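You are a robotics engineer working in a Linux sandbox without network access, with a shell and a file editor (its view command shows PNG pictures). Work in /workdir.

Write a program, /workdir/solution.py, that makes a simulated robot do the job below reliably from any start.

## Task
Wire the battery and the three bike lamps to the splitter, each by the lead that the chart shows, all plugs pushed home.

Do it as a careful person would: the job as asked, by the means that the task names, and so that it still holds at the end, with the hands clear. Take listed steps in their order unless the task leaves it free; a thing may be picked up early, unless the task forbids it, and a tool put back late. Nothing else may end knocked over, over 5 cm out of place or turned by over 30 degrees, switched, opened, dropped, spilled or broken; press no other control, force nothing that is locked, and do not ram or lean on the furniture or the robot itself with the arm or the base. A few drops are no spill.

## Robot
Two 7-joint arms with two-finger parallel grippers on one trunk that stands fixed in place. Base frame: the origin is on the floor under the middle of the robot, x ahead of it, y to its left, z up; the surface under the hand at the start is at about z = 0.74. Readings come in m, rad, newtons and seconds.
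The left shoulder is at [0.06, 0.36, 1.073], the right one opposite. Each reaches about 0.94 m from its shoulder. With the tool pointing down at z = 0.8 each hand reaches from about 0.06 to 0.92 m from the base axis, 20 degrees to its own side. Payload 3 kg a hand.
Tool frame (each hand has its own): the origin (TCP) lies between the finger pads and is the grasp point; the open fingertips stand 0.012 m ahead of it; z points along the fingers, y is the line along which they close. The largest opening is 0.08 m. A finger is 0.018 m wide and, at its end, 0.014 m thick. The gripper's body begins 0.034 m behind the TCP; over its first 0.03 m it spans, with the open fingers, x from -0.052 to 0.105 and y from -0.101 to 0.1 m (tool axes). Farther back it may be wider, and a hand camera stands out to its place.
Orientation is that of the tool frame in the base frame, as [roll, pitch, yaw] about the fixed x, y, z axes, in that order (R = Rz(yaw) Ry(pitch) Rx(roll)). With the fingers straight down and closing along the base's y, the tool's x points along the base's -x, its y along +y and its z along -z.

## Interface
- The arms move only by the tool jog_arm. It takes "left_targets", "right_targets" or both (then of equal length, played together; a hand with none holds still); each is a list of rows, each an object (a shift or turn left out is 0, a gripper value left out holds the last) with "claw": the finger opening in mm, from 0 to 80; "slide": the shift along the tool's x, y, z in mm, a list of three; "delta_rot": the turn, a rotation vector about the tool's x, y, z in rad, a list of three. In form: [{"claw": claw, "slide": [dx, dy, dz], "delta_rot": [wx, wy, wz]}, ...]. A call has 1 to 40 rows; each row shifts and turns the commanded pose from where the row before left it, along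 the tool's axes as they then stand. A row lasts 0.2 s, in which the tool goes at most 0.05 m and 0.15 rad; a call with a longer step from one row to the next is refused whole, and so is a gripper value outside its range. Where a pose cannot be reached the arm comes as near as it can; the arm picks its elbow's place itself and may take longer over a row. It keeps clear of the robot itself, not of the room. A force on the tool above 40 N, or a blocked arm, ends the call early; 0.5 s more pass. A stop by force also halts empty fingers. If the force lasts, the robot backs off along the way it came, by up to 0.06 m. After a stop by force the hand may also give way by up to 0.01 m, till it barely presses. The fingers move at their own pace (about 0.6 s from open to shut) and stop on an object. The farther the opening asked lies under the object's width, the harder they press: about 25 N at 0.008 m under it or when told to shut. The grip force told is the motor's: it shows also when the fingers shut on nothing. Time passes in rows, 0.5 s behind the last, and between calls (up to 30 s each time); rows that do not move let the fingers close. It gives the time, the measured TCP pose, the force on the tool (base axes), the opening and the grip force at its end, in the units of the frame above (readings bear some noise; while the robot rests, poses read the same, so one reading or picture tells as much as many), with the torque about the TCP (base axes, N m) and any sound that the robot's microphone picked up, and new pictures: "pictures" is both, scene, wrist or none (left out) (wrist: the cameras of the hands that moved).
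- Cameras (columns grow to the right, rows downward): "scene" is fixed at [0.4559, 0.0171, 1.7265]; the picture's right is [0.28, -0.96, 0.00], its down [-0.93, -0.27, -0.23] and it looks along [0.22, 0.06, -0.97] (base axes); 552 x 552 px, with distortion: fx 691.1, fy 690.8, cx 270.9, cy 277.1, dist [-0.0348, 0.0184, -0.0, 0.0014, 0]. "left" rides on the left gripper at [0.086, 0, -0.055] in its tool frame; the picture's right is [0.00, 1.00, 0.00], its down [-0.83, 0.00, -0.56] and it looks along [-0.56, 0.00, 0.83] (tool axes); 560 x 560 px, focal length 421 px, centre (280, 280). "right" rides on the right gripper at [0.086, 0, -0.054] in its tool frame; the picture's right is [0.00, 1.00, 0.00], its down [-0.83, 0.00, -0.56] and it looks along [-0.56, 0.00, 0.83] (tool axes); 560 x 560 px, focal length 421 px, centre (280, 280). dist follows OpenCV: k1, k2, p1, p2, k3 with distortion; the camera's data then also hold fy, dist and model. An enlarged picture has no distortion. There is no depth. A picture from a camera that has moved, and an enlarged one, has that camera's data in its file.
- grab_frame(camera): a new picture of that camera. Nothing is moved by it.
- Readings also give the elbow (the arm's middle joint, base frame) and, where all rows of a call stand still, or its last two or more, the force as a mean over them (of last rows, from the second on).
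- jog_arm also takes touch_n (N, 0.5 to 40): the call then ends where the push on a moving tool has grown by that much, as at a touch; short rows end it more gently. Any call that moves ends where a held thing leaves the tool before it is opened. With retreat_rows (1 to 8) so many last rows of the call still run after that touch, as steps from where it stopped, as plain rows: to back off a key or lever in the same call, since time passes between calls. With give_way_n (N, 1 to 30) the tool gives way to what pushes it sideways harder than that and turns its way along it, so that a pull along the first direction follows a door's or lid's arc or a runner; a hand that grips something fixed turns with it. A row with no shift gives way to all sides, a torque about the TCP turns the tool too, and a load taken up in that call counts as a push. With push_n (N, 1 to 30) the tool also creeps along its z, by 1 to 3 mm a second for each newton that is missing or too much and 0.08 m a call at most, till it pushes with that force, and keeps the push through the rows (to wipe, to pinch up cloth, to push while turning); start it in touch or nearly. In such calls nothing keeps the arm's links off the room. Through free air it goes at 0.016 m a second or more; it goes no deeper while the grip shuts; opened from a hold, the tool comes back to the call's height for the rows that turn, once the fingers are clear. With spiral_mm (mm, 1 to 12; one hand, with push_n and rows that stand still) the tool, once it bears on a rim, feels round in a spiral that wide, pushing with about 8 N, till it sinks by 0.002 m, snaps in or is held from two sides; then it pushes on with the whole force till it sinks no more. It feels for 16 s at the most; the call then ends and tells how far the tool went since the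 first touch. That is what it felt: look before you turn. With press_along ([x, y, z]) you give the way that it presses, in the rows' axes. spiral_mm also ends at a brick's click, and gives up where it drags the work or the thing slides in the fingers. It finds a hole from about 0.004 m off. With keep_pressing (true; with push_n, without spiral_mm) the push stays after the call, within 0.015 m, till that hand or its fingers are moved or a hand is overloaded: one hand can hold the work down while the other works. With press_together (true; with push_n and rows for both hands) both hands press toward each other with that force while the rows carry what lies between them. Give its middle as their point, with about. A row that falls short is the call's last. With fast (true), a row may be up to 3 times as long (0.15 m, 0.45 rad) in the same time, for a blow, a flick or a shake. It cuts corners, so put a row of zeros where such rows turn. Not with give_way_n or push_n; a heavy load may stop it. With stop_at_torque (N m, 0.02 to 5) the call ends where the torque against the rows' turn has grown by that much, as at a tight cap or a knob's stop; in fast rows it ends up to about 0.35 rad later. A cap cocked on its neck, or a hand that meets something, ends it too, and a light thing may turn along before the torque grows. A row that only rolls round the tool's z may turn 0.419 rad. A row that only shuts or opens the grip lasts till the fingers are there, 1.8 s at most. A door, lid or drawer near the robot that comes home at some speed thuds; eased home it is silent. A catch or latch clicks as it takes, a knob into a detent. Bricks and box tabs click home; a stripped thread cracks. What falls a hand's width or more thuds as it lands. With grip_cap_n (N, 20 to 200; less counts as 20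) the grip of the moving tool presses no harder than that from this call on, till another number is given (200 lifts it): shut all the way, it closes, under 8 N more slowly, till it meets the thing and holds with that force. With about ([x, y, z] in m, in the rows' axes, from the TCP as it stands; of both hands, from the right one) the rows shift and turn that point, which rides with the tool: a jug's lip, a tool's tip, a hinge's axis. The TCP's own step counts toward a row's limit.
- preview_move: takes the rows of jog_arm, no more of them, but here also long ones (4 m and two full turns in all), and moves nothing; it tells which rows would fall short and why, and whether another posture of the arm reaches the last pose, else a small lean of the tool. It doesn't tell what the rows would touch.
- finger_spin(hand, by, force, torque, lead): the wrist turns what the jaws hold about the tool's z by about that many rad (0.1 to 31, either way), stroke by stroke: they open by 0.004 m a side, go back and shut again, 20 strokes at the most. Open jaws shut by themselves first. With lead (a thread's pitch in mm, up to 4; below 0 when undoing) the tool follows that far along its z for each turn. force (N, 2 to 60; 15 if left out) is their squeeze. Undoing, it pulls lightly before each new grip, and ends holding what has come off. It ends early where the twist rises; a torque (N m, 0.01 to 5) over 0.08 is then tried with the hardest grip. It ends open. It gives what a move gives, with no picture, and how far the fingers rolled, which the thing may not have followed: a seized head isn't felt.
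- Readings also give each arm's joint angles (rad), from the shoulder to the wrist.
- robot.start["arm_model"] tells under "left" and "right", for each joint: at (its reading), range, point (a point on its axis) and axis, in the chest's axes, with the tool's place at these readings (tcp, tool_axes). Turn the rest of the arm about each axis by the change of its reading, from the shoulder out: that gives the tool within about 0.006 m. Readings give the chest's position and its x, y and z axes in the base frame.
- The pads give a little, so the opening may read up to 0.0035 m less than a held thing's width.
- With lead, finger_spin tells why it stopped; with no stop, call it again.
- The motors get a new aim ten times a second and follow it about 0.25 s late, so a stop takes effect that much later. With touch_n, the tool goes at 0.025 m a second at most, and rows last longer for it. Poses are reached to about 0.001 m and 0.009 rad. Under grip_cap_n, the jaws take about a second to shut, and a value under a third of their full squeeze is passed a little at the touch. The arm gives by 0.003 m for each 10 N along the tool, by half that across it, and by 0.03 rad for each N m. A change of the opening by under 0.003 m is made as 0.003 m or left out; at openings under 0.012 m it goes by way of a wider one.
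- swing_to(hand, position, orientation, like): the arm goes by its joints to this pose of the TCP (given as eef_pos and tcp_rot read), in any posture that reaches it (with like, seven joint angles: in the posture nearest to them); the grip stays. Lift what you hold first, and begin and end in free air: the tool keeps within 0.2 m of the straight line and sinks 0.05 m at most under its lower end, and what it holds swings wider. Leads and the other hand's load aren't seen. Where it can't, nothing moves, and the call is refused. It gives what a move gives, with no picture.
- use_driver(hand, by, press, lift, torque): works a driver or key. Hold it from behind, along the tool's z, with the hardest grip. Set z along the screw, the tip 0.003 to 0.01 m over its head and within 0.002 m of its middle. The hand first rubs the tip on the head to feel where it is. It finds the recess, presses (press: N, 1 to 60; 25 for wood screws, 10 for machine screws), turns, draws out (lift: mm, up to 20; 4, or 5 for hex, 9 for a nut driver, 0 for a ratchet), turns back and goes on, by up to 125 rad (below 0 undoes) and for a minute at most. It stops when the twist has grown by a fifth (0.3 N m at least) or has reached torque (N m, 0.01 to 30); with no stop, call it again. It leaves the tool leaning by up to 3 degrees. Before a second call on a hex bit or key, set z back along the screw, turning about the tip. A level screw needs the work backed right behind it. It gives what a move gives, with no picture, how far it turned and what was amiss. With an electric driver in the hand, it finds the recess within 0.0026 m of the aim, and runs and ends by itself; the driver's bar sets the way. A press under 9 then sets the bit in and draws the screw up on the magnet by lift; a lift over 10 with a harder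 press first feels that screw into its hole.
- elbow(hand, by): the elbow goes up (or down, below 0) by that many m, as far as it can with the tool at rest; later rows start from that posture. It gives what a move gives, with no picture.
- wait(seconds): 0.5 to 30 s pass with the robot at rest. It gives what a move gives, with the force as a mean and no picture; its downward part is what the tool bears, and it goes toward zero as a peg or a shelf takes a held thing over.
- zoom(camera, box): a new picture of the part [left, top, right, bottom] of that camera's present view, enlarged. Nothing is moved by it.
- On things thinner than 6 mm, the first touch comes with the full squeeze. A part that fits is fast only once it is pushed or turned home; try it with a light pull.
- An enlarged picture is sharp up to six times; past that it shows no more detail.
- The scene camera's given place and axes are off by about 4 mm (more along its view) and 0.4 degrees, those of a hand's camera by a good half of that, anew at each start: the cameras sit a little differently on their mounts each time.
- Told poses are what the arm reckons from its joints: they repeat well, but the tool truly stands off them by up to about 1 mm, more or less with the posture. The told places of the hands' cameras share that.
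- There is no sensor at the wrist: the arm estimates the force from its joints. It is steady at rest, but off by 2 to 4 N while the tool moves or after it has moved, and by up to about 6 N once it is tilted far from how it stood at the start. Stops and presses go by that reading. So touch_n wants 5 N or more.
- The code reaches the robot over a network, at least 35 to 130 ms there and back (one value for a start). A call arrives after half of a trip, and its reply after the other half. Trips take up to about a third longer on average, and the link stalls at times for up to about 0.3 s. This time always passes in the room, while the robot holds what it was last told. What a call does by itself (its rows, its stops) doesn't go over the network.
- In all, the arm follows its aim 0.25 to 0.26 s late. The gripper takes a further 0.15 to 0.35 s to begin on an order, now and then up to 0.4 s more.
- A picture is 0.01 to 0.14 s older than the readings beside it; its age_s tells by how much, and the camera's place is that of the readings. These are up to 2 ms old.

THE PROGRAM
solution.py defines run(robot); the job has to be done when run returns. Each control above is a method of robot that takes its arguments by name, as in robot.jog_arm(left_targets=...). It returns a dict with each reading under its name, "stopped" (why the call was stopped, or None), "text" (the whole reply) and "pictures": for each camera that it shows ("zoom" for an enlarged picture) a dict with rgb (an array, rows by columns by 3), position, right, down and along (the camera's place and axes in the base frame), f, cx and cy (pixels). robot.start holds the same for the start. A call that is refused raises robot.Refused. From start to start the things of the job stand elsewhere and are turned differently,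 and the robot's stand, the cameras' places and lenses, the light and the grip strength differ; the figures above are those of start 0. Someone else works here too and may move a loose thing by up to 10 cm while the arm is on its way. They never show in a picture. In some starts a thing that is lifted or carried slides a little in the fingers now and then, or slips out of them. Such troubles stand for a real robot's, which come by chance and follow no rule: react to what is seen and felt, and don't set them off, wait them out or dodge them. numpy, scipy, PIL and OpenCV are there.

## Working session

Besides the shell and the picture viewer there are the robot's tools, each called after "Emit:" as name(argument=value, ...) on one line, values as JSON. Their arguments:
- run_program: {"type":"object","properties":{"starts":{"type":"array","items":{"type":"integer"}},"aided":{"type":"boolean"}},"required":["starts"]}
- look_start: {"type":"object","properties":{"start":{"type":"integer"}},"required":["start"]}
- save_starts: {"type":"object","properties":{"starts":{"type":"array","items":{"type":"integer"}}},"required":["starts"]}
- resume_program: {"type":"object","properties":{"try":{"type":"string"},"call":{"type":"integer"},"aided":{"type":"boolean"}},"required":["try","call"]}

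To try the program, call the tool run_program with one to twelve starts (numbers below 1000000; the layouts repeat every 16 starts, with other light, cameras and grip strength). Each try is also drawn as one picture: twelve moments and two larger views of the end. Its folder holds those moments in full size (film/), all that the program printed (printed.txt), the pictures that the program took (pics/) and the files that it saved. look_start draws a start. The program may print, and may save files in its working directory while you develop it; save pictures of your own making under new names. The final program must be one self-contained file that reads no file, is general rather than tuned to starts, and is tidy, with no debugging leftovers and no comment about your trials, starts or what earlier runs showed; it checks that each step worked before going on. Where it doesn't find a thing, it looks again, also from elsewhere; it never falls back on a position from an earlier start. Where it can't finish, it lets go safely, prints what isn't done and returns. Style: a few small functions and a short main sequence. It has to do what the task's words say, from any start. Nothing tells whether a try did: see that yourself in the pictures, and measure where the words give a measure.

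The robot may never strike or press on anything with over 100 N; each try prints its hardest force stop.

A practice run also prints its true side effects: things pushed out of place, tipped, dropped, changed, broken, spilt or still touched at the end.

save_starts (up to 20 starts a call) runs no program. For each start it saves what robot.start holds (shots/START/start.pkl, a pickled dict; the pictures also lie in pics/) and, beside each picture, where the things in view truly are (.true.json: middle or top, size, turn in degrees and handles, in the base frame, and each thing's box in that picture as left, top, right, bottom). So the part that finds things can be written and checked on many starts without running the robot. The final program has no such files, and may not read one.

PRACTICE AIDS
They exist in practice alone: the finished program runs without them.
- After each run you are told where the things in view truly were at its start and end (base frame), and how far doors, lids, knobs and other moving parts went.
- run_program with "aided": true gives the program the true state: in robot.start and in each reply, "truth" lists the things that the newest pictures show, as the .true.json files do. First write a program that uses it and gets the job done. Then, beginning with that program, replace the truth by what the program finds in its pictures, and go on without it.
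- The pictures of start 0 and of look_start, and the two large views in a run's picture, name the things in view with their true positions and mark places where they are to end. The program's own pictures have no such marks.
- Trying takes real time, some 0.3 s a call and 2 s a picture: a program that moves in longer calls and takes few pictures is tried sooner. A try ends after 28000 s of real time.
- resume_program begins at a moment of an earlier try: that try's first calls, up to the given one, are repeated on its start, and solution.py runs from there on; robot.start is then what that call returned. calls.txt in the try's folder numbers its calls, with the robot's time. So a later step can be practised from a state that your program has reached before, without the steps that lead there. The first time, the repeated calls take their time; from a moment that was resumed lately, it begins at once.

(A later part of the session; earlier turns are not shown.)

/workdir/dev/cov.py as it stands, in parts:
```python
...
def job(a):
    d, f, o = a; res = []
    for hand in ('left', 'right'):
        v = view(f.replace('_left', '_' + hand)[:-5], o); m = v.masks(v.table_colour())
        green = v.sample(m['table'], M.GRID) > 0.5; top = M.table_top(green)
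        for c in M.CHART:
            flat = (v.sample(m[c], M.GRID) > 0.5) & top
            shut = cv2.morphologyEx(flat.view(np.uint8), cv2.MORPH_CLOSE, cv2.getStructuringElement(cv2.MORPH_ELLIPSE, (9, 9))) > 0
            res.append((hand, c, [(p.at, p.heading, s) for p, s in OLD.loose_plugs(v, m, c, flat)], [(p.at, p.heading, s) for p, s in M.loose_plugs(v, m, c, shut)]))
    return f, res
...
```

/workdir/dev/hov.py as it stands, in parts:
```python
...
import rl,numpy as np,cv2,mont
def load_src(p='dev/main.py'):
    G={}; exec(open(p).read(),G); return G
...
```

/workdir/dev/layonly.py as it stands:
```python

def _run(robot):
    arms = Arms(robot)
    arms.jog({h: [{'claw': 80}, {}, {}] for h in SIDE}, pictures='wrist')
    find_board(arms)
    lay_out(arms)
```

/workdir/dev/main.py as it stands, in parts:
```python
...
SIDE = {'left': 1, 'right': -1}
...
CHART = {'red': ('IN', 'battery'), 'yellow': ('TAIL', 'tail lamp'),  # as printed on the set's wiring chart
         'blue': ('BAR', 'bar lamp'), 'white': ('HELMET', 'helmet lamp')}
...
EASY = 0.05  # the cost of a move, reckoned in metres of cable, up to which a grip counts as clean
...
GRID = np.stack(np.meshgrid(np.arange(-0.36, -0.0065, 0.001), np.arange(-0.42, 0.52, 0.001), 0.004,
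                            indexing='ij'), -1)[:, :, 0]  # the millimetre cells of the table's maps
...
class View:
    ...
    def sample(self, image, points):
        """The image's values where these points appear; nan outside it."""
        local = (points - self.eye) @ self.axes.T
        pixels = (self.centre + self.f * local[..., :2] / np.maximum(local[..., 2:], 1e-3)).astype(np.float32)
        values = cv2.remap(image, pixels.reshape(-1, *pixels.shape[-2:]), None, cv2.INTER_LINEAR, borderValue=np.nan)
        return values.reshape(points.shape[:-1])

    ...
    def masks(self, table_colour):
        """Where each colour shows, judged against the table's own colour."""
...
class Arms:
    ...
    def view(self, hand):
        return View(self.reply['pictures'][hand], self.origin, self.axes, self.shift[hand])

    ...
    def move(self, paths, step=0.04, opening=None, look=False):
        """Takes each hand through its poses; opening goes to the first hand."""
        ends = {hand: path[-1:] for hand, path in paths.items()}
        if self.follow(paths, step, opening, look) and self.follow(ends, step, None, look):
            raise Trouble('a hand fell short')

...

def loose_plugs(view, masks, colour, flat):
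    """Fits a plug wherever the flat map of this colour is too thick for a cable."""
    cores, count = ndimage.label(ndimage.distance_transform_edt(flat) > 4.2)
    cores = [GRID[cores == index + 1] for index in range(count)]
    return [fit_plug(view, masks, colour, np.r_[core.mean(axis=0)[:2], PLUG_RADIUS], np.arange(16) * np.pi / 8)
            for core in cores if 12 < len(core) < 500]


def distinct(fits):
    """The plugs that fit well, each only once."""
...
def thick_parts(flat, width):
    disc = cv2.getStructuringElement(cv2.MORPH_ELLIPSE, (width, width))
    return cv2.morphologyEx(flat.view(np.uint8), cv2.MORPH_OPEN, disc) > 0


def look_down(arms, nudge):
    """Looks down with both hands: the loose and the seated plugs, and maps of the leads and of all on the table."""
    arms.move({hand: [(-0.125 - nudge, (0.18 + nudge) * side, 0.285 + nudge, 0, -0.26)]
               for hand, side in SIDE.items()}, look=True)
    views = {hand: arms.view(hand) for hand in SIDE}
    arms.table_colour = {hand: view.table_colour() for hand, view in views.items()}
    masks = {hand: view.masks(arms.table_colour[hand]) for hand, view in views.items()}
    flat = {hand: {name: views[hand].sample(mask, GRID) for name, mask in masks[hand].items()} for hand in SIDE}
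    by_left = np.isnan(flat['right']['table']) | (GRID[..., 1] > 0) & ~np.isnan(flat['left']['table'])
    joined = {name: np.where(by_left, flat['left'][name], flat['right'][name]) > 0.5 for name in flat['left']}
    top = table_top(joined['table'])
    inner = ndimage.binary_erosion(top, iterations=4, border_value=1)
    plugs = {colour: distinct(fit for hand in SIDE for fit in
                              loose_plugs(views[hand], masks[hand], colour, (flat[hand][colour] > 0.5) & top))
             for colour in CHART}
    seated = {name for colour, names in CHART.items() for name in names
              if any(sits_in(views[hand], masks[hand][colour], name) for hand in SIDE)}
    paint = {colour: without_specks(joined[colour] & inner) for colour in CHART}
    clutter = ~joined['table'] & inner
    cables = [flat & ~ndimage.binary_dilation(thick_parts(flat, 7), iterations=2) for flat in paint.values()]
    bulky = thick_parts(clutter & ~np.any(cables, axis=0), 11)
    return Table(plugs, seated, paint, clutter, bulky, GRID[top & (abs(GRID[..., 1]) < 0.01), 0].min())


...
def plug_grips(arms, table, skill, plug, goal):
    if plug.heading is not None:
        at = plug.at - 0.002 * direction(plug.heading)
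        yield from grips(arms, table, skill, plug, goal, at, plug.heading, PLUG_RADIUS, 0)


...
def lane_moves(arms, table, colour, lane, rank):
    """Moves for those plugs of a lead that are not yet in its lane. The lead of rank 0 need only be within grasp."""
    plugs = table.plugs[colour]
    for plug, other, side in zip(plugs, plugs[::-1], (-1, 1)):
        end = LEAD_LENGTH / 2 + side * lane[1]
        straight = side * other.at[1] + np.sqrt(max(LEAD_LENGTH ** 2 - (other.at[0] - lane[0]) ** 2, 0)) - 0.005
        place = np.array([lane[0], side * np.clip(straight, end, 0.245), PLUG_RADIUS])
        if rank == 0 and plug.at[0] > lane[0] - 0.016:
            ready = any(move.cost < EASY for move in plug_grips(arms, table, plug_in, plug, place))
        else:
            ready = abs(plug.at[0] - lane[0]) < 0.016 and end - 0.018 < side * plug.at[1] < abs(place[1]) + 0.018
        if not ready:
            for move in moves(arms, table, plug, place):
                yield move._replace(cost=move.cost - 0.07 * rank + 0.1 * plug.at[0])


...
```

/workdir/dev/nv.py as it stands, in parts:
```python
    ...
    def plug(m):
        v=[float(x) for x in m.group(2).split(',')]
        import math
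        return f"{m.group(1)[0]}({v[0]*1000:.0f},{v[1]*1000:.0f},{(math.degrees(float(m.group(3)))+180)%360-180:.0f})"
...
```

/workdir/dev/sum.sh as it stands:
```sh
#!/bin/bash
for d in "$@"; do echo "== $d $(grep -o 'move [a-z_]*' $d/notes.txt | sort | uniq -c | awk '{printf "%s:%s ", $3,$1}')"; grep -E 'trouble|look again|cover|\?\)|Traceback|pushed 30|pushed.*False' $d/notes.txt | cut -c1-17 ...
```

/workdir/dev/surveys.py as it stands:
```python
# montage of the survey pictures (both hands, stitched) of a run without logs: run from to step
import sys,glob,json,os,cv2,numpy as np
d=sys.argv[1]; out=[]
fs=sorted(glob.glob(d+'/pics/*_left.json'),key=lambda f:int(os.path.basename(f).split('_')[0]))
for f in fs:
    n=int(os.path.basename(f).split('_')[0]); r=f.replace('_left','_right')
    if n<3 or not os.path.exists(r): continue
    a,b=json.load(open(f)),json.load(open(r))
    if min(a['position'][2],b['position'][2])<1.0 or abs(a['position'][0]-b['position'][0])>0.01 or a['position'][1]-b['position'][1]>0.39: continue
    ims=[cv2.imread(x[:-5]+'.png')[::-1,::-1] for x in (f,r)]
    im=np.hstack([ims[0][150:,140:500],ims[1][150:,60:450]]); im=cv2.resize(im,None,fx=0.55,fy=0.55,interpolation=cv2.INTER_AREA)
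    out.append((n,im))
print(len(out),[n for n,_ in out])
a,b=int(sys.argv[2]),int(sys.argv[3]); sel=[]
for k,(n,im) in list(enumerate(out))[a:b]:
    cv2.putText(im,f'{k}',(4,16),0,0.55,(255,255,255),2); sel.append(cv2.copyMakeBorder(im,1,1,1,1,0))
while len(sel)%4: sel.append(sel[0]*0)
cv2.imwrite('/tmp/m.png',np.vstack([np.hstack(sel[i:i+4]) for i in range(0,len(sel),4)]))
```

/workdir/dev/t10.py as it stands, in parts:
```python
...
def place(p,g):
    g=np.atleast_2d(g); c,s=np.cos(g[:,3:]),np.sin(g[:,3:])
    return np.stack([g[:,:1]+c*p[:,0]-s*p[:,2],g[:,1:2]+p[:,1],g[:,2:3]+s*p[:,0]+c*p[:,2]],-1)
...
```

View /tmp/m.png

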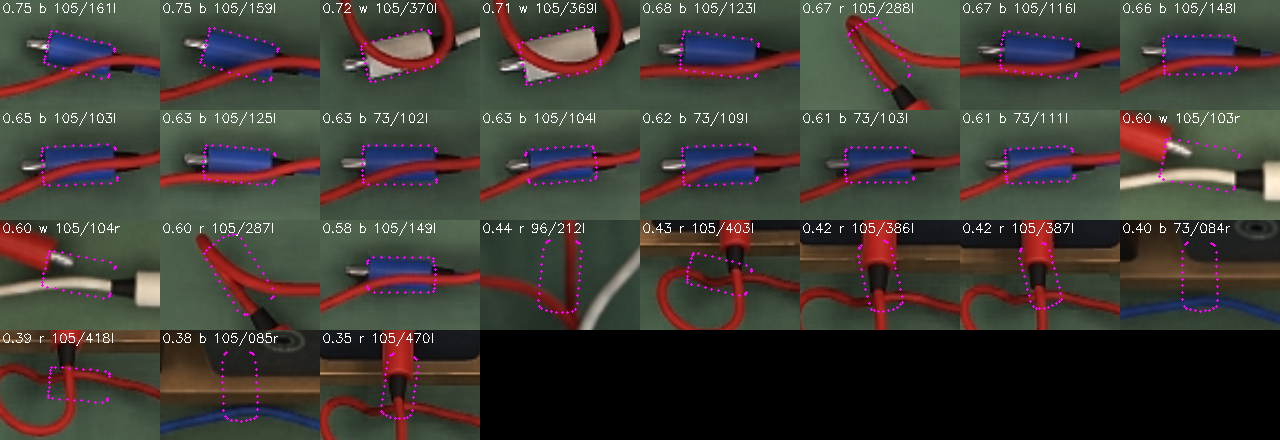

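```bash
cd /workdir && python - <<'EOF'
s=open('dev/main.py').read()
def rep(a,b):
    global s
    assert s.count(a)==1,(a,s.count(a)); s=s.replace(a,b)
rep('''def loose_plugs(view, masks, colour, flat):
    """Fits a plug wherever the flat map of this colour is too thick for a cable."""
    cores, count = ndimage.label(ndimage.distance_transform_edt(flat) > 4.2)
''','''def loose_plugs(view, masks, colour, top):
    """Fits a plug wherever this colour, together with what lies across it, is too thick for a cable."""
    own, bare = (view.sample(masks[name], GRID) > 0.5 for name in (colour, 'table'))
    cores, count = ndimage.label(ndimage.distance_transform_edt(top & ~bare & ~thick_parts(~own, 9)) > 4.2)
''')
rep('''    plugs = {colour: distinct(fit for hand in SIDE for fit in
                              loose_plugs(views[hand], masks[hand], colour, (flat[hand][colour] > 0.5) & top))
             for colour in CHART}
''','''    plugs = {colour: distinct(fit for hand in SIDE for fit in loose_plugs(views[hand], masks[hand], colour, top))
             for colour in CHART}
''')
rep('''        if rank == 0 and plug.at[0] > lane[0] - 0.016:
            ready = any(move.cost < EASY for move in plug_grips(arms, table, plug_in, plug, place))
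        else:
            ready = abs(plug.at[0] - lane[0]) < 0.016 and end - 0.018 < side * plug.at[1] < abs(place[1]) + 0.018
''','''        ready = abs(plug.at[0] - lane[0]) < 0.016 and end - 0.018 < side * plug.at[1] < abs(place[1]) + 0.018
        if rank == 0 and plug.at[0] > lane[0] - 0.016:
            ready = any(ready or move.cost < EASY for move in plug_grips(arms, table, plug_in, plug, place))
''')
open('dev/main.py','w').write(s)
s=open('dev/cov.py').read()
s=s.replace("M.loose_plugs(v, m, c, shut)","M.loose_plugs(v, m, c, top)")
open('dev/cov.py','w').write(s)
EOF
time OMP_NUM_THREADS=1 timeout 560 python dev/cov.py /tmp/cov.pkl runs/041_start105 runs/033_start73 runs/033_start82 runs/033_start83 runs/041_start96 runs/041_start103 runs/041_start102 runs/041_start94 runs/036_start98 runs/036_start91; python dev/cov2.py | cut -c1-160; cat dev/main.py dev/dbg.py dev/layonly.py > solution.py
```

```text
285
LOST 041_start105/pics/275_left.json white (array([-0.19537183,  0.16805823,  0.0065    ]), np.float64(4.66632611068066), np.float32(0.57488984))
23
real	2m57.471s
user	5m42.721s
sys	0m8.215s
```

View /tmp/m.png

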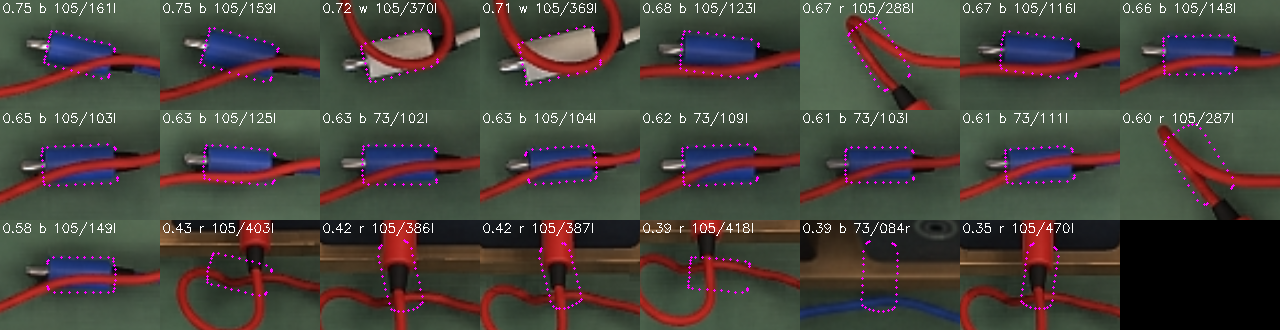

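Emit:
resume_program(try="041_start105", call=76)

```text
start 105: the program ran to its end; ended at 282 s after 38 calls; force stops 0; side effects: none; picture: runs/050_start105/film.png
truly, at the start (base frame, m): blue lead middle [0.584, -0.057, 0.743]; blue plug middle [0.566, 0.143, 0.747], turned 17.0 degrees; blue plug middle [0.581, -0.258, 0.746], turned -178.0 degrees; red lead middle [0.575, 0.049, 0.744]; red plug middle [0.583, 0.25, 0.746], turned 0.0 degrees; red plug middle [0.548, -0.15, 0.746], turned 166.0 degrees; white lead middle [0.495, -0.089, 0.743]; white plug middle [0.527, 0.11, 0.746], turned -15.0 degrees; white plug middle [0.478, -0.29, 0.746], turned 175.0 degrees; yellow lead middle [0.488, 0.03, 0.743]; yellow plug middle [0.52, 0.229, 0.747], turned -9.0 degrees; yellow plug middle [0.457, -0.17, 0.747], turned 171.0 degrees; pedal platform middle [0.627, 0.41, 0.81], turned -90.0 degrees; spindle nut middle [0.544, 0.44, 0.763], turned -90.0 degrees
truly, at the end (base frame, m): blue lead middle [0.487, -0.047, 0.745]; blue plug middle [0.493, 0.154, 0.748], turned 169.0 degrees; blue plug middle [0.497, -0.249, 0.747], turned 3.0 degrees; red lead middle [0.479, 0.012, 0.745]; red plug middle [0.466, 0.212, 0.747], turned -174.0 degrees; red plug middle [0.459, -0.188, 0.747], turned -12.0 degrees; white lead middle [0.425, -0.045, 0.743]; white plug middle [0.421, 0.156, 0.747], turned 0.0 degrees; white plug middle [0.424, -0.247, 0.747], turned 178.0 degrees; yellow lead middle [0.39, 0.001, 0.743]; yellow plug middle [0.386, 0.203, 0.747], turned 0.0 degrees; yellow plug middle [0.389, -0.2, 0.747], turned 179.0 degrees; pedal platform middle [0.627, 0.41, 0.81], turned -90.0 degrees; wiring chart middle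 [0.801, -0.035, 0.873], turned -86.0 degrees
```

Emit:
resume_program(try="033_start73", call=76)

```text
start 73: the program ran to its end; ended at 284 s after 38 calls; force stops 0; side effects: none; picture: runs/051_start73/film.png
truly, at the start (base frame, m): blue lead middle [0.584, -0.057, 0.743]; blue plug middle [0.566, 0.142, 0.747], turned 17.0 degrees; blue plug middle [0.58, -0.259, 0.746], turned -178.0 degrees; red lead middle [0.575, 0.049, 0.744]; red plug middle [0.583, 0.25, 0.746], turned 0.0 degrees; red plug middle [0.548, -0.15, 0.746], turned 166.0 degrees; white lead middle [0.495, -0.089, 0.743]; white plug middle [0.527, 0.11, 0.746], turned -15.0 degrees; white plug middle [0.478, -0.29, 0.746], turned 175.0 degrees; yellow lead middle [0.488, 0.03, 0.743]; yellow plug middle [0.52, 0.229, 0.747], turned -9.0 degrees; yellow plug middle [0.457, -0.17, 0.747], turned 171.0 degrees; pedal platform middle [0.627, 0.41, 0.81], turned -90.0 degrees; wiring chart middle [0.801, -0.035, 0.873], turned -86.0 degrees; orange t-shirt middle [0.527, -0.628, 0.742], its own corners (two of the hem, then the upper outer ends) [[0.758, -0.795, 0.742], [0.758, -0.462, 0.742], [0.412, -0.376, 0.743], [0.412, -0.88, 0.743]], the middle of its top edge [0.324, -0.628, 0.742], 100% lying open
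truly, at the end (base frame, m): blue lead middle [0.486, -0.046, 0.745]; blue plug middle [0.491, 0.155, 0.748], turned 169.0 degrees; blue plug middle [0.493, -0.248, 0.747], turned 1.0 degrees; red lead middle [0.479, 0.011, 0.745]; red plug middle [0.461, 0.211, 0.747], turned -172.0 degrees; red plug middle [0.458, -0.188, 0.747], turned -12.0 degrees; white lead middle [0.426, -0.045, 0.743]; white plug middle [0.422, 0.156, 0.746], turned 1.0 degrees; white plug middle [0.424, -0.247, 0.747], turned 177.0 degrees; yellow lead middle [0.39, 0.001, 0.743]; yellow plug middle [0.386, 0.203, 0.747], turned 0.0 degrees; yellow plug middle [0.39, -0.201, 0.747], turned 179.0 degrees; pedal platform middle [0.627, 0.41, 0.81], turned -90.0 degrees; wiring chart middle [0.801, -0.035, 0.873], turned -86.0 degrees
```

```bash
cd /workdir && k=0; for d in $(ls -d runs/* | tail -2); do echo $d; grep -E "move|trouble|look again|Trace" $d/notes.txt | cut -c1-200; python dev/surveys.py $d 0 12; k=$((k+1)); cp /tmp/m.png /tmp/s$k.png; done; python -c "
import cv2,numpy as np
cv2.imwrite('/tmp/s.png',np.vstack([cv2.imread('/tmp/s1.png'),cv2.imread('/tmp/s2.png')]))"
```

```text
runs/050_start105
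[200s #4] move carry_plug L c=0.02 b(-141,140,93) at(-141,138,93) to(-121,176)
[221s #13] move carry_plug L c=-0.08 r(-162,-132,-108) at(-161,-130,-108) to(-156,-176)
[243s #22] move rake R c=0.07 b(-56,-231,-63) at(-37,-224,0) to(-110,-208)
[259s #27] move carry_plug L c=0.07 b(-137,153,78) at(-137,151,78) to(-121,176)
7 [104, 105, 109, 119, 130, 136, 149]
runs/051_start73
[205s #4] move carry_plug L c=0.01 b(-143,146,90) at(-143,144,90) to(-121,176)
[226s #13] move carry_plug L c=-0.08 r(-160,-135,-106) at(-159,-133,-106) to(-156,-176)
[247s #22] move rake R c=0.07 b(-54,-234,-66) at(-34,-227,0) to(-110,-211)
[262s #27] move carry_plug L c=0.08 b(-137,152,79) at(-137,150,79) to(-121,176)
5 [109, 119, 130, 136, 148]
```

View /tmp/s.png

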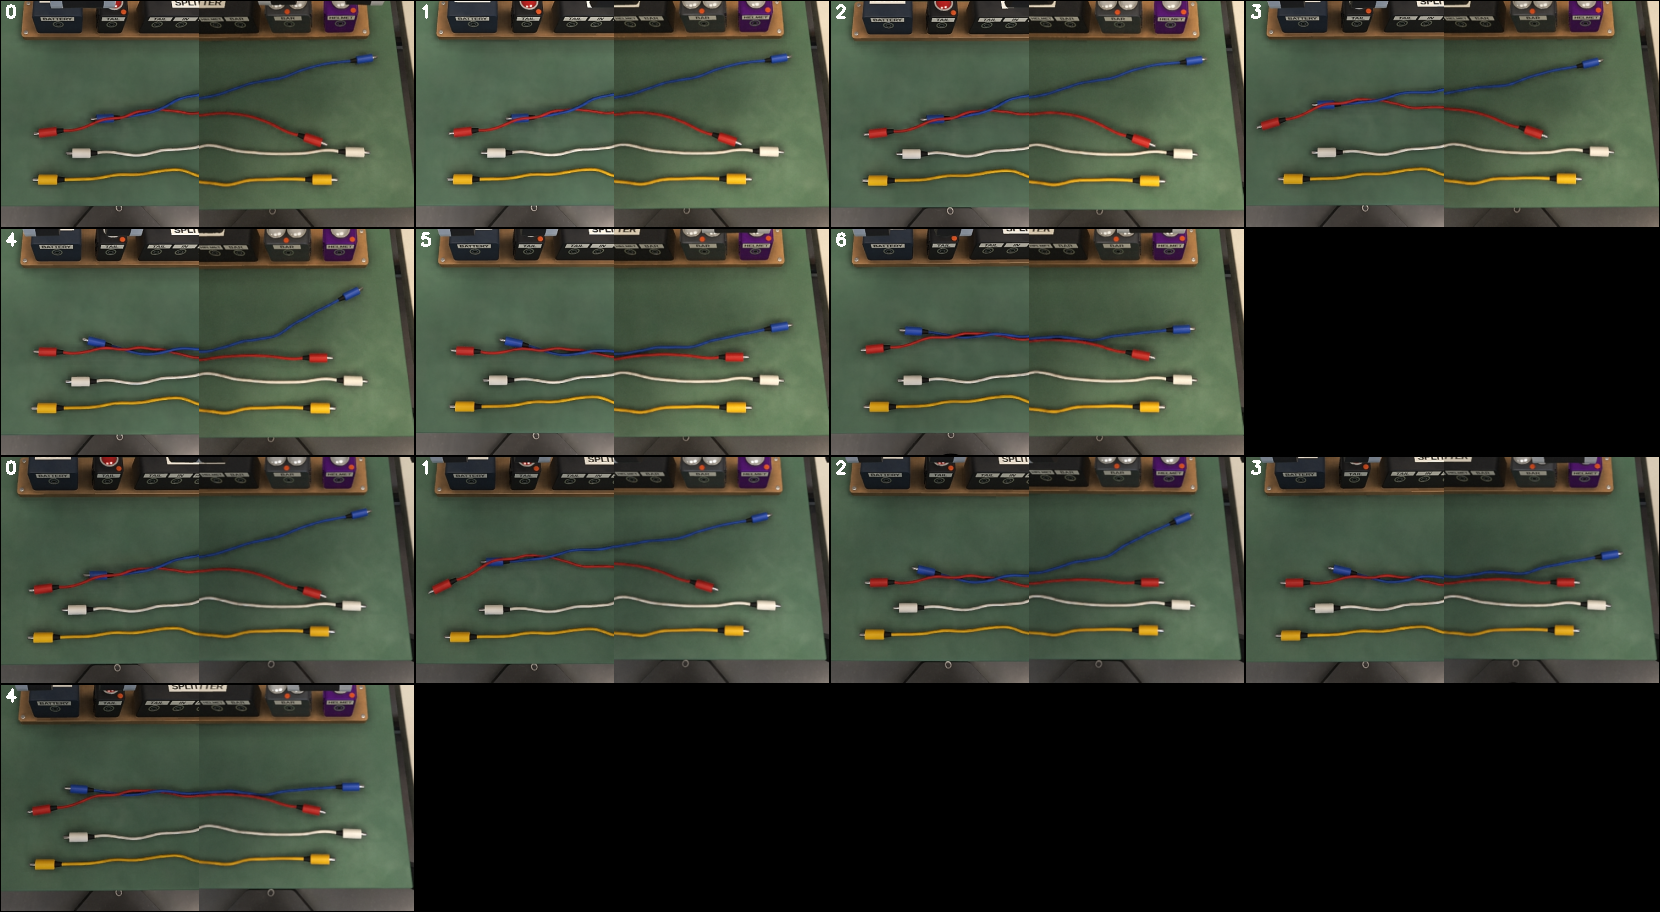

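```bash
cd /workdir && cat dev/main.py dev/dbg.py > solution.py
```

```text
(no output)
```

Emit:
run_program(starts=[121,137,153,169,185,201,112,114,115,119])

```text
start 121: the program ran to its end; ended at 587 s after 271 calls; force stops 0; side effects: none; picture: runs/052_start121/film.png
truly, at the start (base frame, m): blue lead middle [0.584, -0.057, 0.743]; blue plug middle [0.566, 0.143, 0.747], turned 17.0 degrees; blue plug middle [0.581, -0.258, 0.746], turned -178.0 degrees; red lead middle [0.575, 0.049, 0.744]; red plug middle [0.583, 0.25, 0.746], turned 0.0 degrees; red plug middle [0.548, -0.15, 0.746], turned 166.0 degrees; white lead middle [0.495, -0.089, 0.743]; white plug middle [0.527, 0.11, 0.746], turned -15.0 degrees; white plug middle [0.478, -0.29, 0.746], turned 175.0 degrees; yellow lead middle [0.488, 0.03, 0.743]; yellow plug middle [0.52, 0.229, 0.747], turned -9.0 degrees; yellow plug middle [0.457, -0.17, 0.747], turned 171.0 degrees; pedal platform middle [0.627, 0.41, 0.81], turned -90.0 degrees; spindle nut middle [0.544, 0.44, 0.763], turned -90.0 degrees; wiring chart middle [0.801, -0.035, 0.873], turned -86.0 degrees
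truly, at the end (base frame, m): blue lead middle [0.494, -0.109, 0.762]; blue plug middle [0.599, -0.077, 0.782], turned -90.0 degrees; blue plug middle [0.599, -0.153, 0.782], turned -90.0 degrees; red lead middle [0.502, 0.093, 0.764]; red plug middle [0.599, 0.192, 0.782], turned 90.0 degrees; red plug middle [0.599, -0.001, 0.782], turned 90.0 degrees; white lead middle [0.502, -0.136, 0.767]; white plug middle [0.599, -0.039, 0.782], turned -90.0 degrees; white plug middle [0.599, -0.232, 0.782], turned -89.0 degrees; yellow lead middle [0.494, 0.066, 0.762]; yellow plug middle [0.599, 0.108, 0.782], turned -90.0 degrees; yellow plug middle [0.599, 0.037, 0.782], turned -90.0 degrees; pedal platform middle [0.627, 0.41, 0.81], turned -90.0 degrees; wiring chart middle [0.801, -0.035, 0.873], turned -86.0 degrees
All eight plugs are home.

start 137: the program ran to its end; ended at 628 s after 274 calls; force stops 0; side effects: none; picture: runs/052_start137/film.png
truly, at the start (base frame, m): blue lead middle [0.584, -0.057, 0.743]; blue plug middle [0.566, 0.143, 0.747], turned 17.0 degrees; blue plug middle [0.581, -0.258, 0.746], turned -178.0 degrees; red lead middle [0.575, 0.049, 0.744]; red plug middle [0.583, 0.25, 0.746], turned 0.0 degrees; red plug middle [0.548, -0.15, 0.746], turned 166.0 degrees; white lead middle [0.495, -0.089, 0.743]; white plug middle [0.527, 0.11, 0.746], turned -15.0 degrees; white plug middle [0.478, -0.29, 0.746], turned 175.0 degrees; yellow lead middle [0.488, 0.03, 0.743]; yellow plug middle [0.52, 0.229, 0.747], turned -9.0 degrees; yellow plug middle [0.457, -0.17, 0.747], turned 171.0 degrees; pedal platform middle [0.627, 0.41, 0.81], turned -90.0 degrees; spindle nut middle [0.544, 0.44, 0.763],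 turned -90.0 degrees; wiring chart middle [0.801, -0.035, 0.873], turned -86.0 degrees; leaflet middle [0.835, 0.58, 0.873], turned -90.0 degrees
truly, at the end (base frame, m): blue lead middle [0.494, -0.107, 0.763]; blue plug middle [0.599, -0.077, 0.782], turned -90.0 degrees; blue plug middle [0.599, -0.153, 0.782], turned -90.0 degrees; red lead middle [0.503, 0.096, 0.76]; red plug middle [0.599, 0.192, 0.782], turned -89.0 degrees; red plug middle [0.599, -0.001, 0.782], turned -90.0 degrees; white lead middle [0.502, -0.136, 0.768]; white plug middle [0.599, -0.039, 0.782], turned -90.0 degrees; white plug middle [0.599, -0.232, 0.782], turned -90.0 degrees; yellow lead middle [0.495, 0.065, 0.762]; yellow plug middle [0.599, 0.108, 0.782], turned -90.0 degrees; yellow plug middle [0.599, 0.037, 0.782], turned -90.0 degrees; pedal platform middle [0.627, 0.41, 0.81], turned -90.0 degrees; wiring chart middle [0.801, -0.035, 0.873], turned -86.0 degrees
All eight plugs are home.

start 153: the program ran to its end; ended at 592 s after 267 calls; force stops 0; side effects: none; picture: runs/052_start153/film.png
truly, at the start (base frame, m): blue lead middle [0.584, -0.057, 0.743]; blue plug middle [0.566, 0.143, 0.747], turned 17.0 degrees; blue plug middle [0.581, -0.258, 0.746], turned -178.0 degrees; red lead middle [0.575, 0.049, 0.744]; red plug middle [0.583, 0.25, 0.746], turned 0.0 degrees; red plug middle [0.548, -0.15, 0.746], turned 166.0 degrees; white lead middle [0.495, -0.089, 0.743]; white plug middle [0.527, 0.11, 0.746], turned -15.0 degrees; white plug middle [0.478, -0.29, 0.746], turned 175.0 degrees; yellow lead middle [0.488, 0.03, 0.743]; yellow plug middle [0.52, 0.229, 0.747], turned -9.0 degrees; yellow plug middle [0.457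, -0.17, 0.747], turned 171.0 degrees; pedal platform middle [0.627, 0.41, 0.81], turned -90.0 degrees; spindle nut middle [0.544, 0.44, 0.763], turned -90.0 degrees; wiring chart middle [0.801, -0.035, 0.873], turned -86.0 degrees
truly, at the end (base frame, m): blue lead middle [0.495, -0.104, 0.763]; blue plug middle [0.599, -0.077, 0.782], turned -90.0 degrees; blue plug middle [0.599, -0.153, 0.782], turned -90.0 degrees; red lead middle [0.503, 0.097, 0.761]; red plug middle [0.599, 0.192, 0.782], turned -90.0 degrees; red plug middle [0.599, -0.001, 0.782], turned -90.0 degrees; white lead middle [0.502, -0.135, 0.767]; white plug middle [0.599, -0.039, 0.782], turned -90.0 degrees; white plug middle [0.599, -0.232, 0.782], turned -90.0 degrees; yellow lead middle [0.495, 0.065, 0.762]; yellow plug middle [0.599, 0.108, 0.782], turned -90.0 degrees; yellow plug middle [0.599, 0.037, 0.782], turned -90.0 degrees; pedal platform middle [0.627, 0.41, 0.81], turned -90.0 degrees; wiring chart middle [0.801, -0.035, 0.873], turned -86.0 degrees
All eight plugs are home.

start 169: the program ran to its end; ended at 618 s after 272 calls; force stops 0; side effects: none; picture: runs/052_start169/film.png
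truly, at the start (base frame, m): blue lead middle [0.584, -0.057, 0.743]; blue plug middle [0.566, 0.143, 0.747], turned 17.0 degrees; blue plug middle [0.581, -0.258, 0.746], turned -178.0 degrees; red lead middle [0.575, 0.049, 0.744]; red plug middle [0.583, 0.25, 0.746], turned 0.0 degrees; red plug middle [0.548, -0.15, 0.746], turned 166.0 degrees; white lead middle [0.495, -0.089, 0.743]; white plug middle [0.527, 0.11, 0.746], turned -15.0 degrees; white plug middle [0.478, -0.29, 0.746], turned 175.0 degrees; yellow lead middle [0.488, 0.03, 0.743]; yellow plug middle [0.52, 0.229, 0.747], turned -9.0 degrees; yellow plug middle [0.457, -0.17, 0.747], turned 171.0 degrees; pedal platform middle [0.627, 0.41, 0.81], turned -90.0 degrees; spindle nut middle [0.544, 0.44, 0.763], turned -90.0 degrees; wiring chart middle [0.801, -0.035, 0.873], turned -86.0 degrees
truly, at the end (base frame, m): blue lead middle [0.494, -0.107, 0.762]; blue plug middle [0.599, -0.077, 0.782], turned -90.0 degrees; blue plug middle [0.599, -0.153, 0.782], turned -90.0 degrees; red lead middle [0.503, 0.097, 0.76]; red plug middle [0.599, 0.192, 0.782], turned -90.0 degrees; red plug middle [0.599, -0.001, 0.782], turned -90.0 degrees; white lead middle [0.502, -0.136, 0.767]; white plug middle [0.599, -0.039, 0.782], turned -90.0 degrees; white plug middle [0.599, -0.232, 0.782], turned -90.0 degrees; yellow lead middle [0.495, 0.064, 0.761]; yellow plug middle [0.599, 0.108, 0.782], turned -90.0 degrees; yellow plug middle [0.599, 0.037, 0.782], turned -90.0 degrees; pedal platform middle [0.627, 0.41, 0.81], turned -90.0 degrees; wiring chart middle [0.801, -0.035, 0.873], turned -86.0 degrees
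All eight plugs are home.

start 185: the program ran to its end; ended at 649 s after 292 calls; force stops 0; side effects: none; picture: runs/052_start185/film.png
truly, at the start (base frame, m): blue lead middle [0.584, -0.057, 0.743]; blue plug middle [0.566, 0.143, 0.747], turned 17.0 degrees; blue plug middle [0.581, -0.258, 0.746], turned -178.0 degrees; red lead middle [0.575, 0.049, 0.744]; red plug middle [0.583, 0.25, 0.746], turned 0.0 degrees; red plug middle [0.548, -0.15, 0.746], turned 166.0 degrees; white lead middle [0.495, -0.089, 0.743]; white plug middle [0.527, 0.11, 0.746], turned -15.0 degrees; white plug middle [0.478, -0.29, 0.746], turned 175.0 degrees; yellow lead middle [0.488, 0.03, 0.743]; yellow plug middle [0.52, 0.229, 0.747], turned -9.0 degrees; yellow plug middle [0.457, -0.17, 0.747], turned 171.0 degrees; pedal platform middle [0.627, 0.41, 0.81], turned -90.0 degrees; spindle nut middle [0.544, 0.44, 0.763], turned -90.0 degrees; wiring chart middle [0.801, -0.035, 0.873], turned -86.0 degrees
truly, at the end (base frame, m): blue lead middle [0.528, -0.059, 0.768]; blue plug middle [0.599, -0.077, 0.782], turned 88.0 degrees; blue plug middle [0.599, -0.153, 0.782], turned -88.0 degrees; red lead middle [0.511, 0.086, 0.76]; red plug middle [0.599, 0.192, 0.782], turned -90.0 degrees; red plug middle [0.599, -0.001, 0.782], turned -90.0 degrees; white lead middle [0.503, -0.136, 0.762]; white plug middle [0.599, -0.039, 0.782], turned -90.0 degrees; white plug middle [0.599, -0.232, 0.782], turned -90.0 degrees; yellow lead middle [0.495, 0.064, 0.762]; yellow plug middle [0.599, 0.108, 0.782], turned -90.0 degrees; yellow plug middle [0.599, 0.037, 0.782], turned -90.0 degrees; pedal platform middle [0.627, 0.41, 0.81],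 turned -90.0 degrees; wiring chart middle [0.801, -0.035, 0.873], turned -86.0 degrees
All eight plugs are home.

start 201: the program ran to its end; ended at 585 s after 266 calls; force stops 0; side effects: none; picture: runs/052_start201/film.png
truly, at the start (base frame, m): blue lead middle [0.584, -0.057, 0.743]; blue plug middle [0.566, 0.143, 0.747], turned 17.0 degrees; blue plug middle [0.581, -0.258, 0.746], turned -178.0 degrees; red lead middle [0.575, 0.049, 0.744]; red plug middle [0.583, 0.25, 0.746], turned 0.0 degrees; red plug middle [0.548, -0.15, 0.746], turned 166.0 degrees; white lead middle [0.495, -0.089, 0.743]; white plug middle [0.527, 0.11, 0.746], turned -15.0 degrees; white plug middle [0.478, -0.29, 0.746], turned 175.0 degrees; yellow lead middle [0.488, 0.03, 0.743]; yellow plug middle [0.52, 0.229, 0.747], turned -9.0 degrees; yellow plug middle [0.457, -0.17, 0.747], turned 171.0 degrees; pedal platform middle [0.627, 0.41, 0.81], turned -90.0 degrees; wiring chart middle [0.801, -0.035, 0.873], turned -86.0 degrees; spindle nut middle [0.544, 0.44, 0.763], turned -90.0 degrees
truly, at the end (base frame, m): blue lead middle [0.494, -0.108, 0.763]; blue plug middle [0.599, -0.077, 0.782], turned -90.0 degrees; blue plug middle [0.599, -0.153, 0.783], turned -91.0 degrees; red lead middle [0.503, 0.097, 0.761]; red plug middle [0.599, 0.192, 0.782], turned -90.0 degrees; red plug middle [0.599, -0.001, 0.782], turned -90.0 degrees; white lead middle [0.502, -0.135, 0.767]; white plug middle [0.599, -0.039, 0.782], turned -90.0 degrees; white plug middle [0.599, -0.232, 0.782], turned -90.0 degrees; yellow lead middle [0.495, 0.065, 0.762]; yellow plug middle [0.599, 0.108, 0.782], turned -90.0 degrees; yellow plug middle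 [0.599, 0.037, 0.782], turned -90.0 degrees; pedal platform middle [0.627, 0.41, 0.81], turned -90.0 degrees; wiring chart middle [0.801, -0.035, 0.873], turned -86.0 degrees
All eight plugs are home.

start 112: the program ran to its end; ended at 601 s after 267 calls; force stops 0; side effects: none; picture: runs/052_start112/film.png
truly, at the start (base frame, m): blue lead middle [0.719, 0.016, 0.743]; blue plug middle [0.731, 0.218, 0.746], turned -3.0 degrees; blue plug middle [0.708, -0.185, 0.746], turned 177.0 degrees; red lead middle [0.698, 0.173, 0.743]; red plug middle [0.704, 0.37, 0.746], turned -16.0 degrees; red plug middle [0.707, -0.026, 0.746], turned 175.0 degrees; white lead middle [0.677, 0.084, 0.744]; white plug middle [0.742, 0.272, 0.746], turned -31.0 degrees; white plug middle [0.659, -0.114, 0.746], turned -178.0 degrees; yellow lead middle [0.612, 0.077, 0.743]; yellow plug middle [0.611, 0.279, 0.746], turned 0.0 degrees; yellow plug middle [0.612, -0.125, 0.746], turned -180.0 degrees; pedal platform middle [0.777, 0.51, 0.81], turned -90.0 degrees; spindle nut middle [0.694, 0.54, 0.763], turned -90.0 degrees
truly, at the end (base frame, m): blue lead middle [0.644, -0.008, 0.763]; blue plug middle [0.749, 0.023, 0.782], turned -90.0 degrees; blue plug middle [0.749, -0.053, 0.782], turned -90.0 degrees; red lead middle [0.684, 0.156, 0.767]; red plug middle [0.749, 0.292, 0.782], turned -90.0 degrees; red plug middle [0.749, 0.099, 0.782], turned -90.0 degrees; white lead middle [0.67, -0.011, 0.759]; white plug middle [0.749, 0.061, 0.782], turned -90.0 degrees; white plug middle [0.749, -0.132, 0.782], turned -90.0 degrees; yellow lead middle [0.644, 0.164, 0.762]; yellow plug middle [0.749, 0.208, 0.782], turned -90.0 degrees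; yellow plug middle [0.749, 0.137, 0.782], turned -90.0 degrees; pedal platform middle [0.777, 0.51, 0.81], turned -90.0 degrees; wiring chart middle [0.948, 0.034, 0.873], turned -96.0 degrees
All eight plugs are home.

start 114: the program ran to its end; ended at 841 s after 398 calls; force stops 0; side effects: none; picture: runs/052_start114/film.png
truly, at the start (base frame, m): blue lead middle [0.577, -0.023, 0.744]; blue plug middle [0.57, 0.179, 0.747], turned 1.0 degrees; blue plug middle [0.58, -0.225, 0.746], turned -179.0 degrees; red lead middle [0.563, 0.044, 0.743]; red plug middle [0.595, 0.243, 0.746], turned -8.0 degrees; red plug middle [0.535, -0.156, 0.746], turned 171.0 degrees; white lead middle [0.482, -0.076, 0.744]; white plug middle [0.442, 0.12, 0.746], turned 7.0 degrees; white plug middle [0.518, -0.274, 0.746], turned -170.0 degrees; yellow lead middle [0.496, 0.034, 0.743]; yellow plug middle [0.507, 0.235, 0.746], turned -5.0 degrees; yellow plug middle [0.473, -0.167, 0.746], turned 172.0 degrees; pedal platform middle [0.627, 0.41, 0.81], turned -90.0 degrees; wiring chart middle [0.831, 0.003, 0.873], turned -91.0 degrees; spindle nut middle [0.544, 0.44, 0.763], turned -90.0 degrees
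truly, at the end (base frame, m): blue lead middle [0.495, -0.116, 0.765]; blue plug middle [0.599, -0.077, 0.782], turned -91.0 degrees; blue plug middle [0.596, -0.153, 0.783], turned 110.0 degrees; red lead middle [0.578, -0.094, 0.782]; red plug middle [0.531, -0.034, 0.754], turned 36.0 degrees; red plug middle [0.599, -0.001, 0.782], turned -90.0 degrees; white lead middle [0.501, -0.137, 0.771]; white plug middle [0.599, -0.039, 0.782], turned -90.0 degrees; white plug middle [0.599, -0.232, 0.782], turned -90.0 degrees; yellow lead middle [0.495, 0.064, 0.762]; yellow plug middle [0.599, 0.108, 0.782], turned -90.0 degrees; yellow plug middle [0.599, 0.037, 0.782], turned -89.0 degrees; pedal platform middle [0.627, 0.41, 0.81], turned -90.0 degrees; wiring chart middle [0.831, 0.003, 0.873], turned -91.0 degrees
Trying again: the fingers came down on something
Not plugged in: battery

start 115: the program ran to its end; ended at 906 s after 403 calls; force stops 0; side effects: none; picture: runs/052_start115/film.png
truly, at the start (base frame, m): blue lead middle [0.586, -0.015, 0.743]; blue plug middle [0.592, 0.187, 0.746], turned -2.0 degrees; blue plug middle [0.578, -0.217, 0.746], turned 178.0 degrees; red lead middle [0.548, 0.081, 0.744]; red plug middle [0.572, 0.281, 0.746], turned -1.0 degrees; red plug middle [0.526, -0.12, 0.746], turned 177.0 degrees; white lead middle [0.473, -0.035, 0.743]; white plug middle [0.508, 0.163, 0.746], turned -10.0 degrees; white plug middle [0.438, -0.234, 0.746], turned 170.0 degrees; yellow lead middle [0.551, 0.077, 0.743]; yellow plug middle [0.513, 0.274, 0.746], turned 1.0 degrees; yellow plug middle [0.595, -0.12, 0.747], turned -172.0 degrees; pedal platform middle [0.627, 0.46, 0.81], turned -90.0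 degrees; wiring chart middle [0.806, 0.037, 0.873], turned -94.0 degrees; spindle nut middle [0.544, 0.49, 0.763], turned -90.0 degrees
truly, at the end (base frame, m): blue lead middle [0.53, -0.005, 0.765]; blue plug middle [0.599, -0.027, 0.782], turned -90.0 degrees; blue plug middle [0.599, -0.103, 0.782], turned -90.0 degrees; red lead middle [0.503, 0.148, 0.761]; red plug middle [0.599, 0.242, 0.782], turned -89.0 degrees; red plug middle [0.599, 0.049, 0.782], turned -90.0 degrees; white lead middle [0.504, -0.087, 0.76]; white plug middle [0.599, 0.011, 0.782], turned -90.0 degrees; white plug middle [0.599, -0.182, 0.782], turned -90.0 degrees; yellow lead middle [0.513, 0.106, 0.765]; yellow plug middle [0.599, 0.158, 0.782], turned -91.0 degrees; yellow plug middle [0.599, 0.087, 0.782], turned 91.0 degrees; pedal platform middle [0.627, 0.46, 0.81], turned -90.0 degrees; spindle nut middle [0.544, 0.49, 0.763], turned -90.0 degrees; wiring chart middle [0.806, 0.037, 0.873], turned -94.0 degrees
Trying again: the fingers came down on something
Trying again: the fingers came down on something
Trying again: the fingers came down on something
All eight plugs are home.

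start 119: the program ran to its end; ended at 666 s after 293 calls; force stops 0; side effects: none; picture: runs/052_start119/film.png
truly, at the start (base frame, m): blue lead middle [0.638, -0.035, 0.743]; blue plug middle [0.638, 0.166, 0.746], turned 0.0 degrees; blue plug middle [0.638, -0.237, 0.746], turned 180.0 degrees; red lead middle [0.55, -0.006, 0.744]; red plug middle [0.559, 0.195, 0.746], turned 6.0 degrees; red plug middle [0.563, -0.203, 0.746], turned -159.0 degrees; white lead middle [0.598, -0.137, 0.743]; white plug middle [0.603, 0.065, 0.746], turned -1.0 degrees; white plug middle [0.594, -0.339, 0.746], turned 180.0 degrees; yellow lead middle [0.569, -0.071, 0.744]; yellow plug middle [0.541, 0.129, 0.746], turned -1.0 degrees; yellow plug middle [0.611, -0.268, 0.747], turned -172.0 degrees; pedal platform middle [0.677, 0.36, 0.81], turned -90.0 degrees; spindle nut middle [0.594, 0.39, 0.763], turned -90.0 degrees; wiring chart middle [0.868, -0.076, 0.873], turned -86.0 degrees
truly, at the end (base frame, m): blue lead middle [0.544, -0.157, 0.763]; blue plug middle [0.649, -0.127, 0.782], turned -90.0 degrees; blue plug middle [0.649, -0.203, 0.782], turned -90.0 degrees; red lead middle [0.55, 0.043, 0.769]; red plug middle [0.649, 0.142, 0.782], turned 90.0 degrees; red plug middle [0.649, -0.051, 0.782], turned 89.0 degrees; white lead middle [0.551, -0.181, 0.767]; white plug middle [0.649, -0.089, 0.782], turned -90.0 degrees; white plug middle [0.649, -0.282, 0.782], turned -90.0 degrees; yellow lead middle [0.545, 0.014, 0.762]; yellow plug middle [0.649, 0.058, 0.782], turned -90.0 degrees; yellow plug middle [0.649, -0.013, 0.782], turned -90.0 degrees; pedal platform middle [0.677, 0.36, 0.81], turned -90.0 degrees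; wiring chart middle [0.868, -0.076, 0.873], turned -86.0 degrees
All eight plugs are home.
```

```bash
cd /workdir; bash dev/sum.sh runs/052_*
```

```text
== runs/052_start112 carry_cable:1 carry_plug:5 plug_in:8 rake:5 
[338s #132] pushed 24 [  9.7   0.6   1.5 -16.3 -37. ] False it sank and bears again, or is held from
[471s #192] pushed 24 [  8.    0.7   3.4 -23.1 -36.5] False it sank and bears again, or is held from
== runs/052_start114 carry_cable:2 carry_plug:8 plug_in:8 rake:4 
[334s #142] trouble the fingers came down on something
== runs/052_start115 carry_cable:9 carry_plug:10 plug_in:10 rake:5 
[245s #95] look again
[375s #152] trouble the fingers came down on something
[388s #159] trouble the fingers came down on something
[401s #166] trouble the fingers came down on something
== runs/052_start119 carry_cable:3 carry_plug:5 plug_in:8 rake:7 
== runs/052_start121 carry_cable:1 carry_plug:6 plug_in:8 rake:4 
== runs/052_start137 carry_cable:1 carry_plug:6 plug_in:8 rake:4 
[465s #185] pushed 24 [  7.3  -1.1   1.5  29.6 -30.1] False it sank and bears again, or is held from
== runs/052_start153 carry_cable:1 carry_plug:6 plug_in:8 rake:4 
== runs/052_start169 carry_cable:1 carry_plug:6 plug_in:8 rake:4 
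== runs/052_start185 carry_cable:1 carry_plug:8 plug_in:8 rake:4 
[196s #77] look again
[198s #78] look again
[198s #78] map 9 r(-170,-172,-105) r(-163,226,93) y(-221,-179,-92) y(-224,225,90) b(-43,-252,-79) b(-145,153,?) w(-187,-229,-95) w(-191,178,90)
[330s #132] pushed 24 [  8.5   0.4   2.  -10.9 -36.5] False  it sank and bears again, or is held fro
== runs/052_start201 carry_cable:1 carry_plug:6 plug_in:8 rake:4 
```

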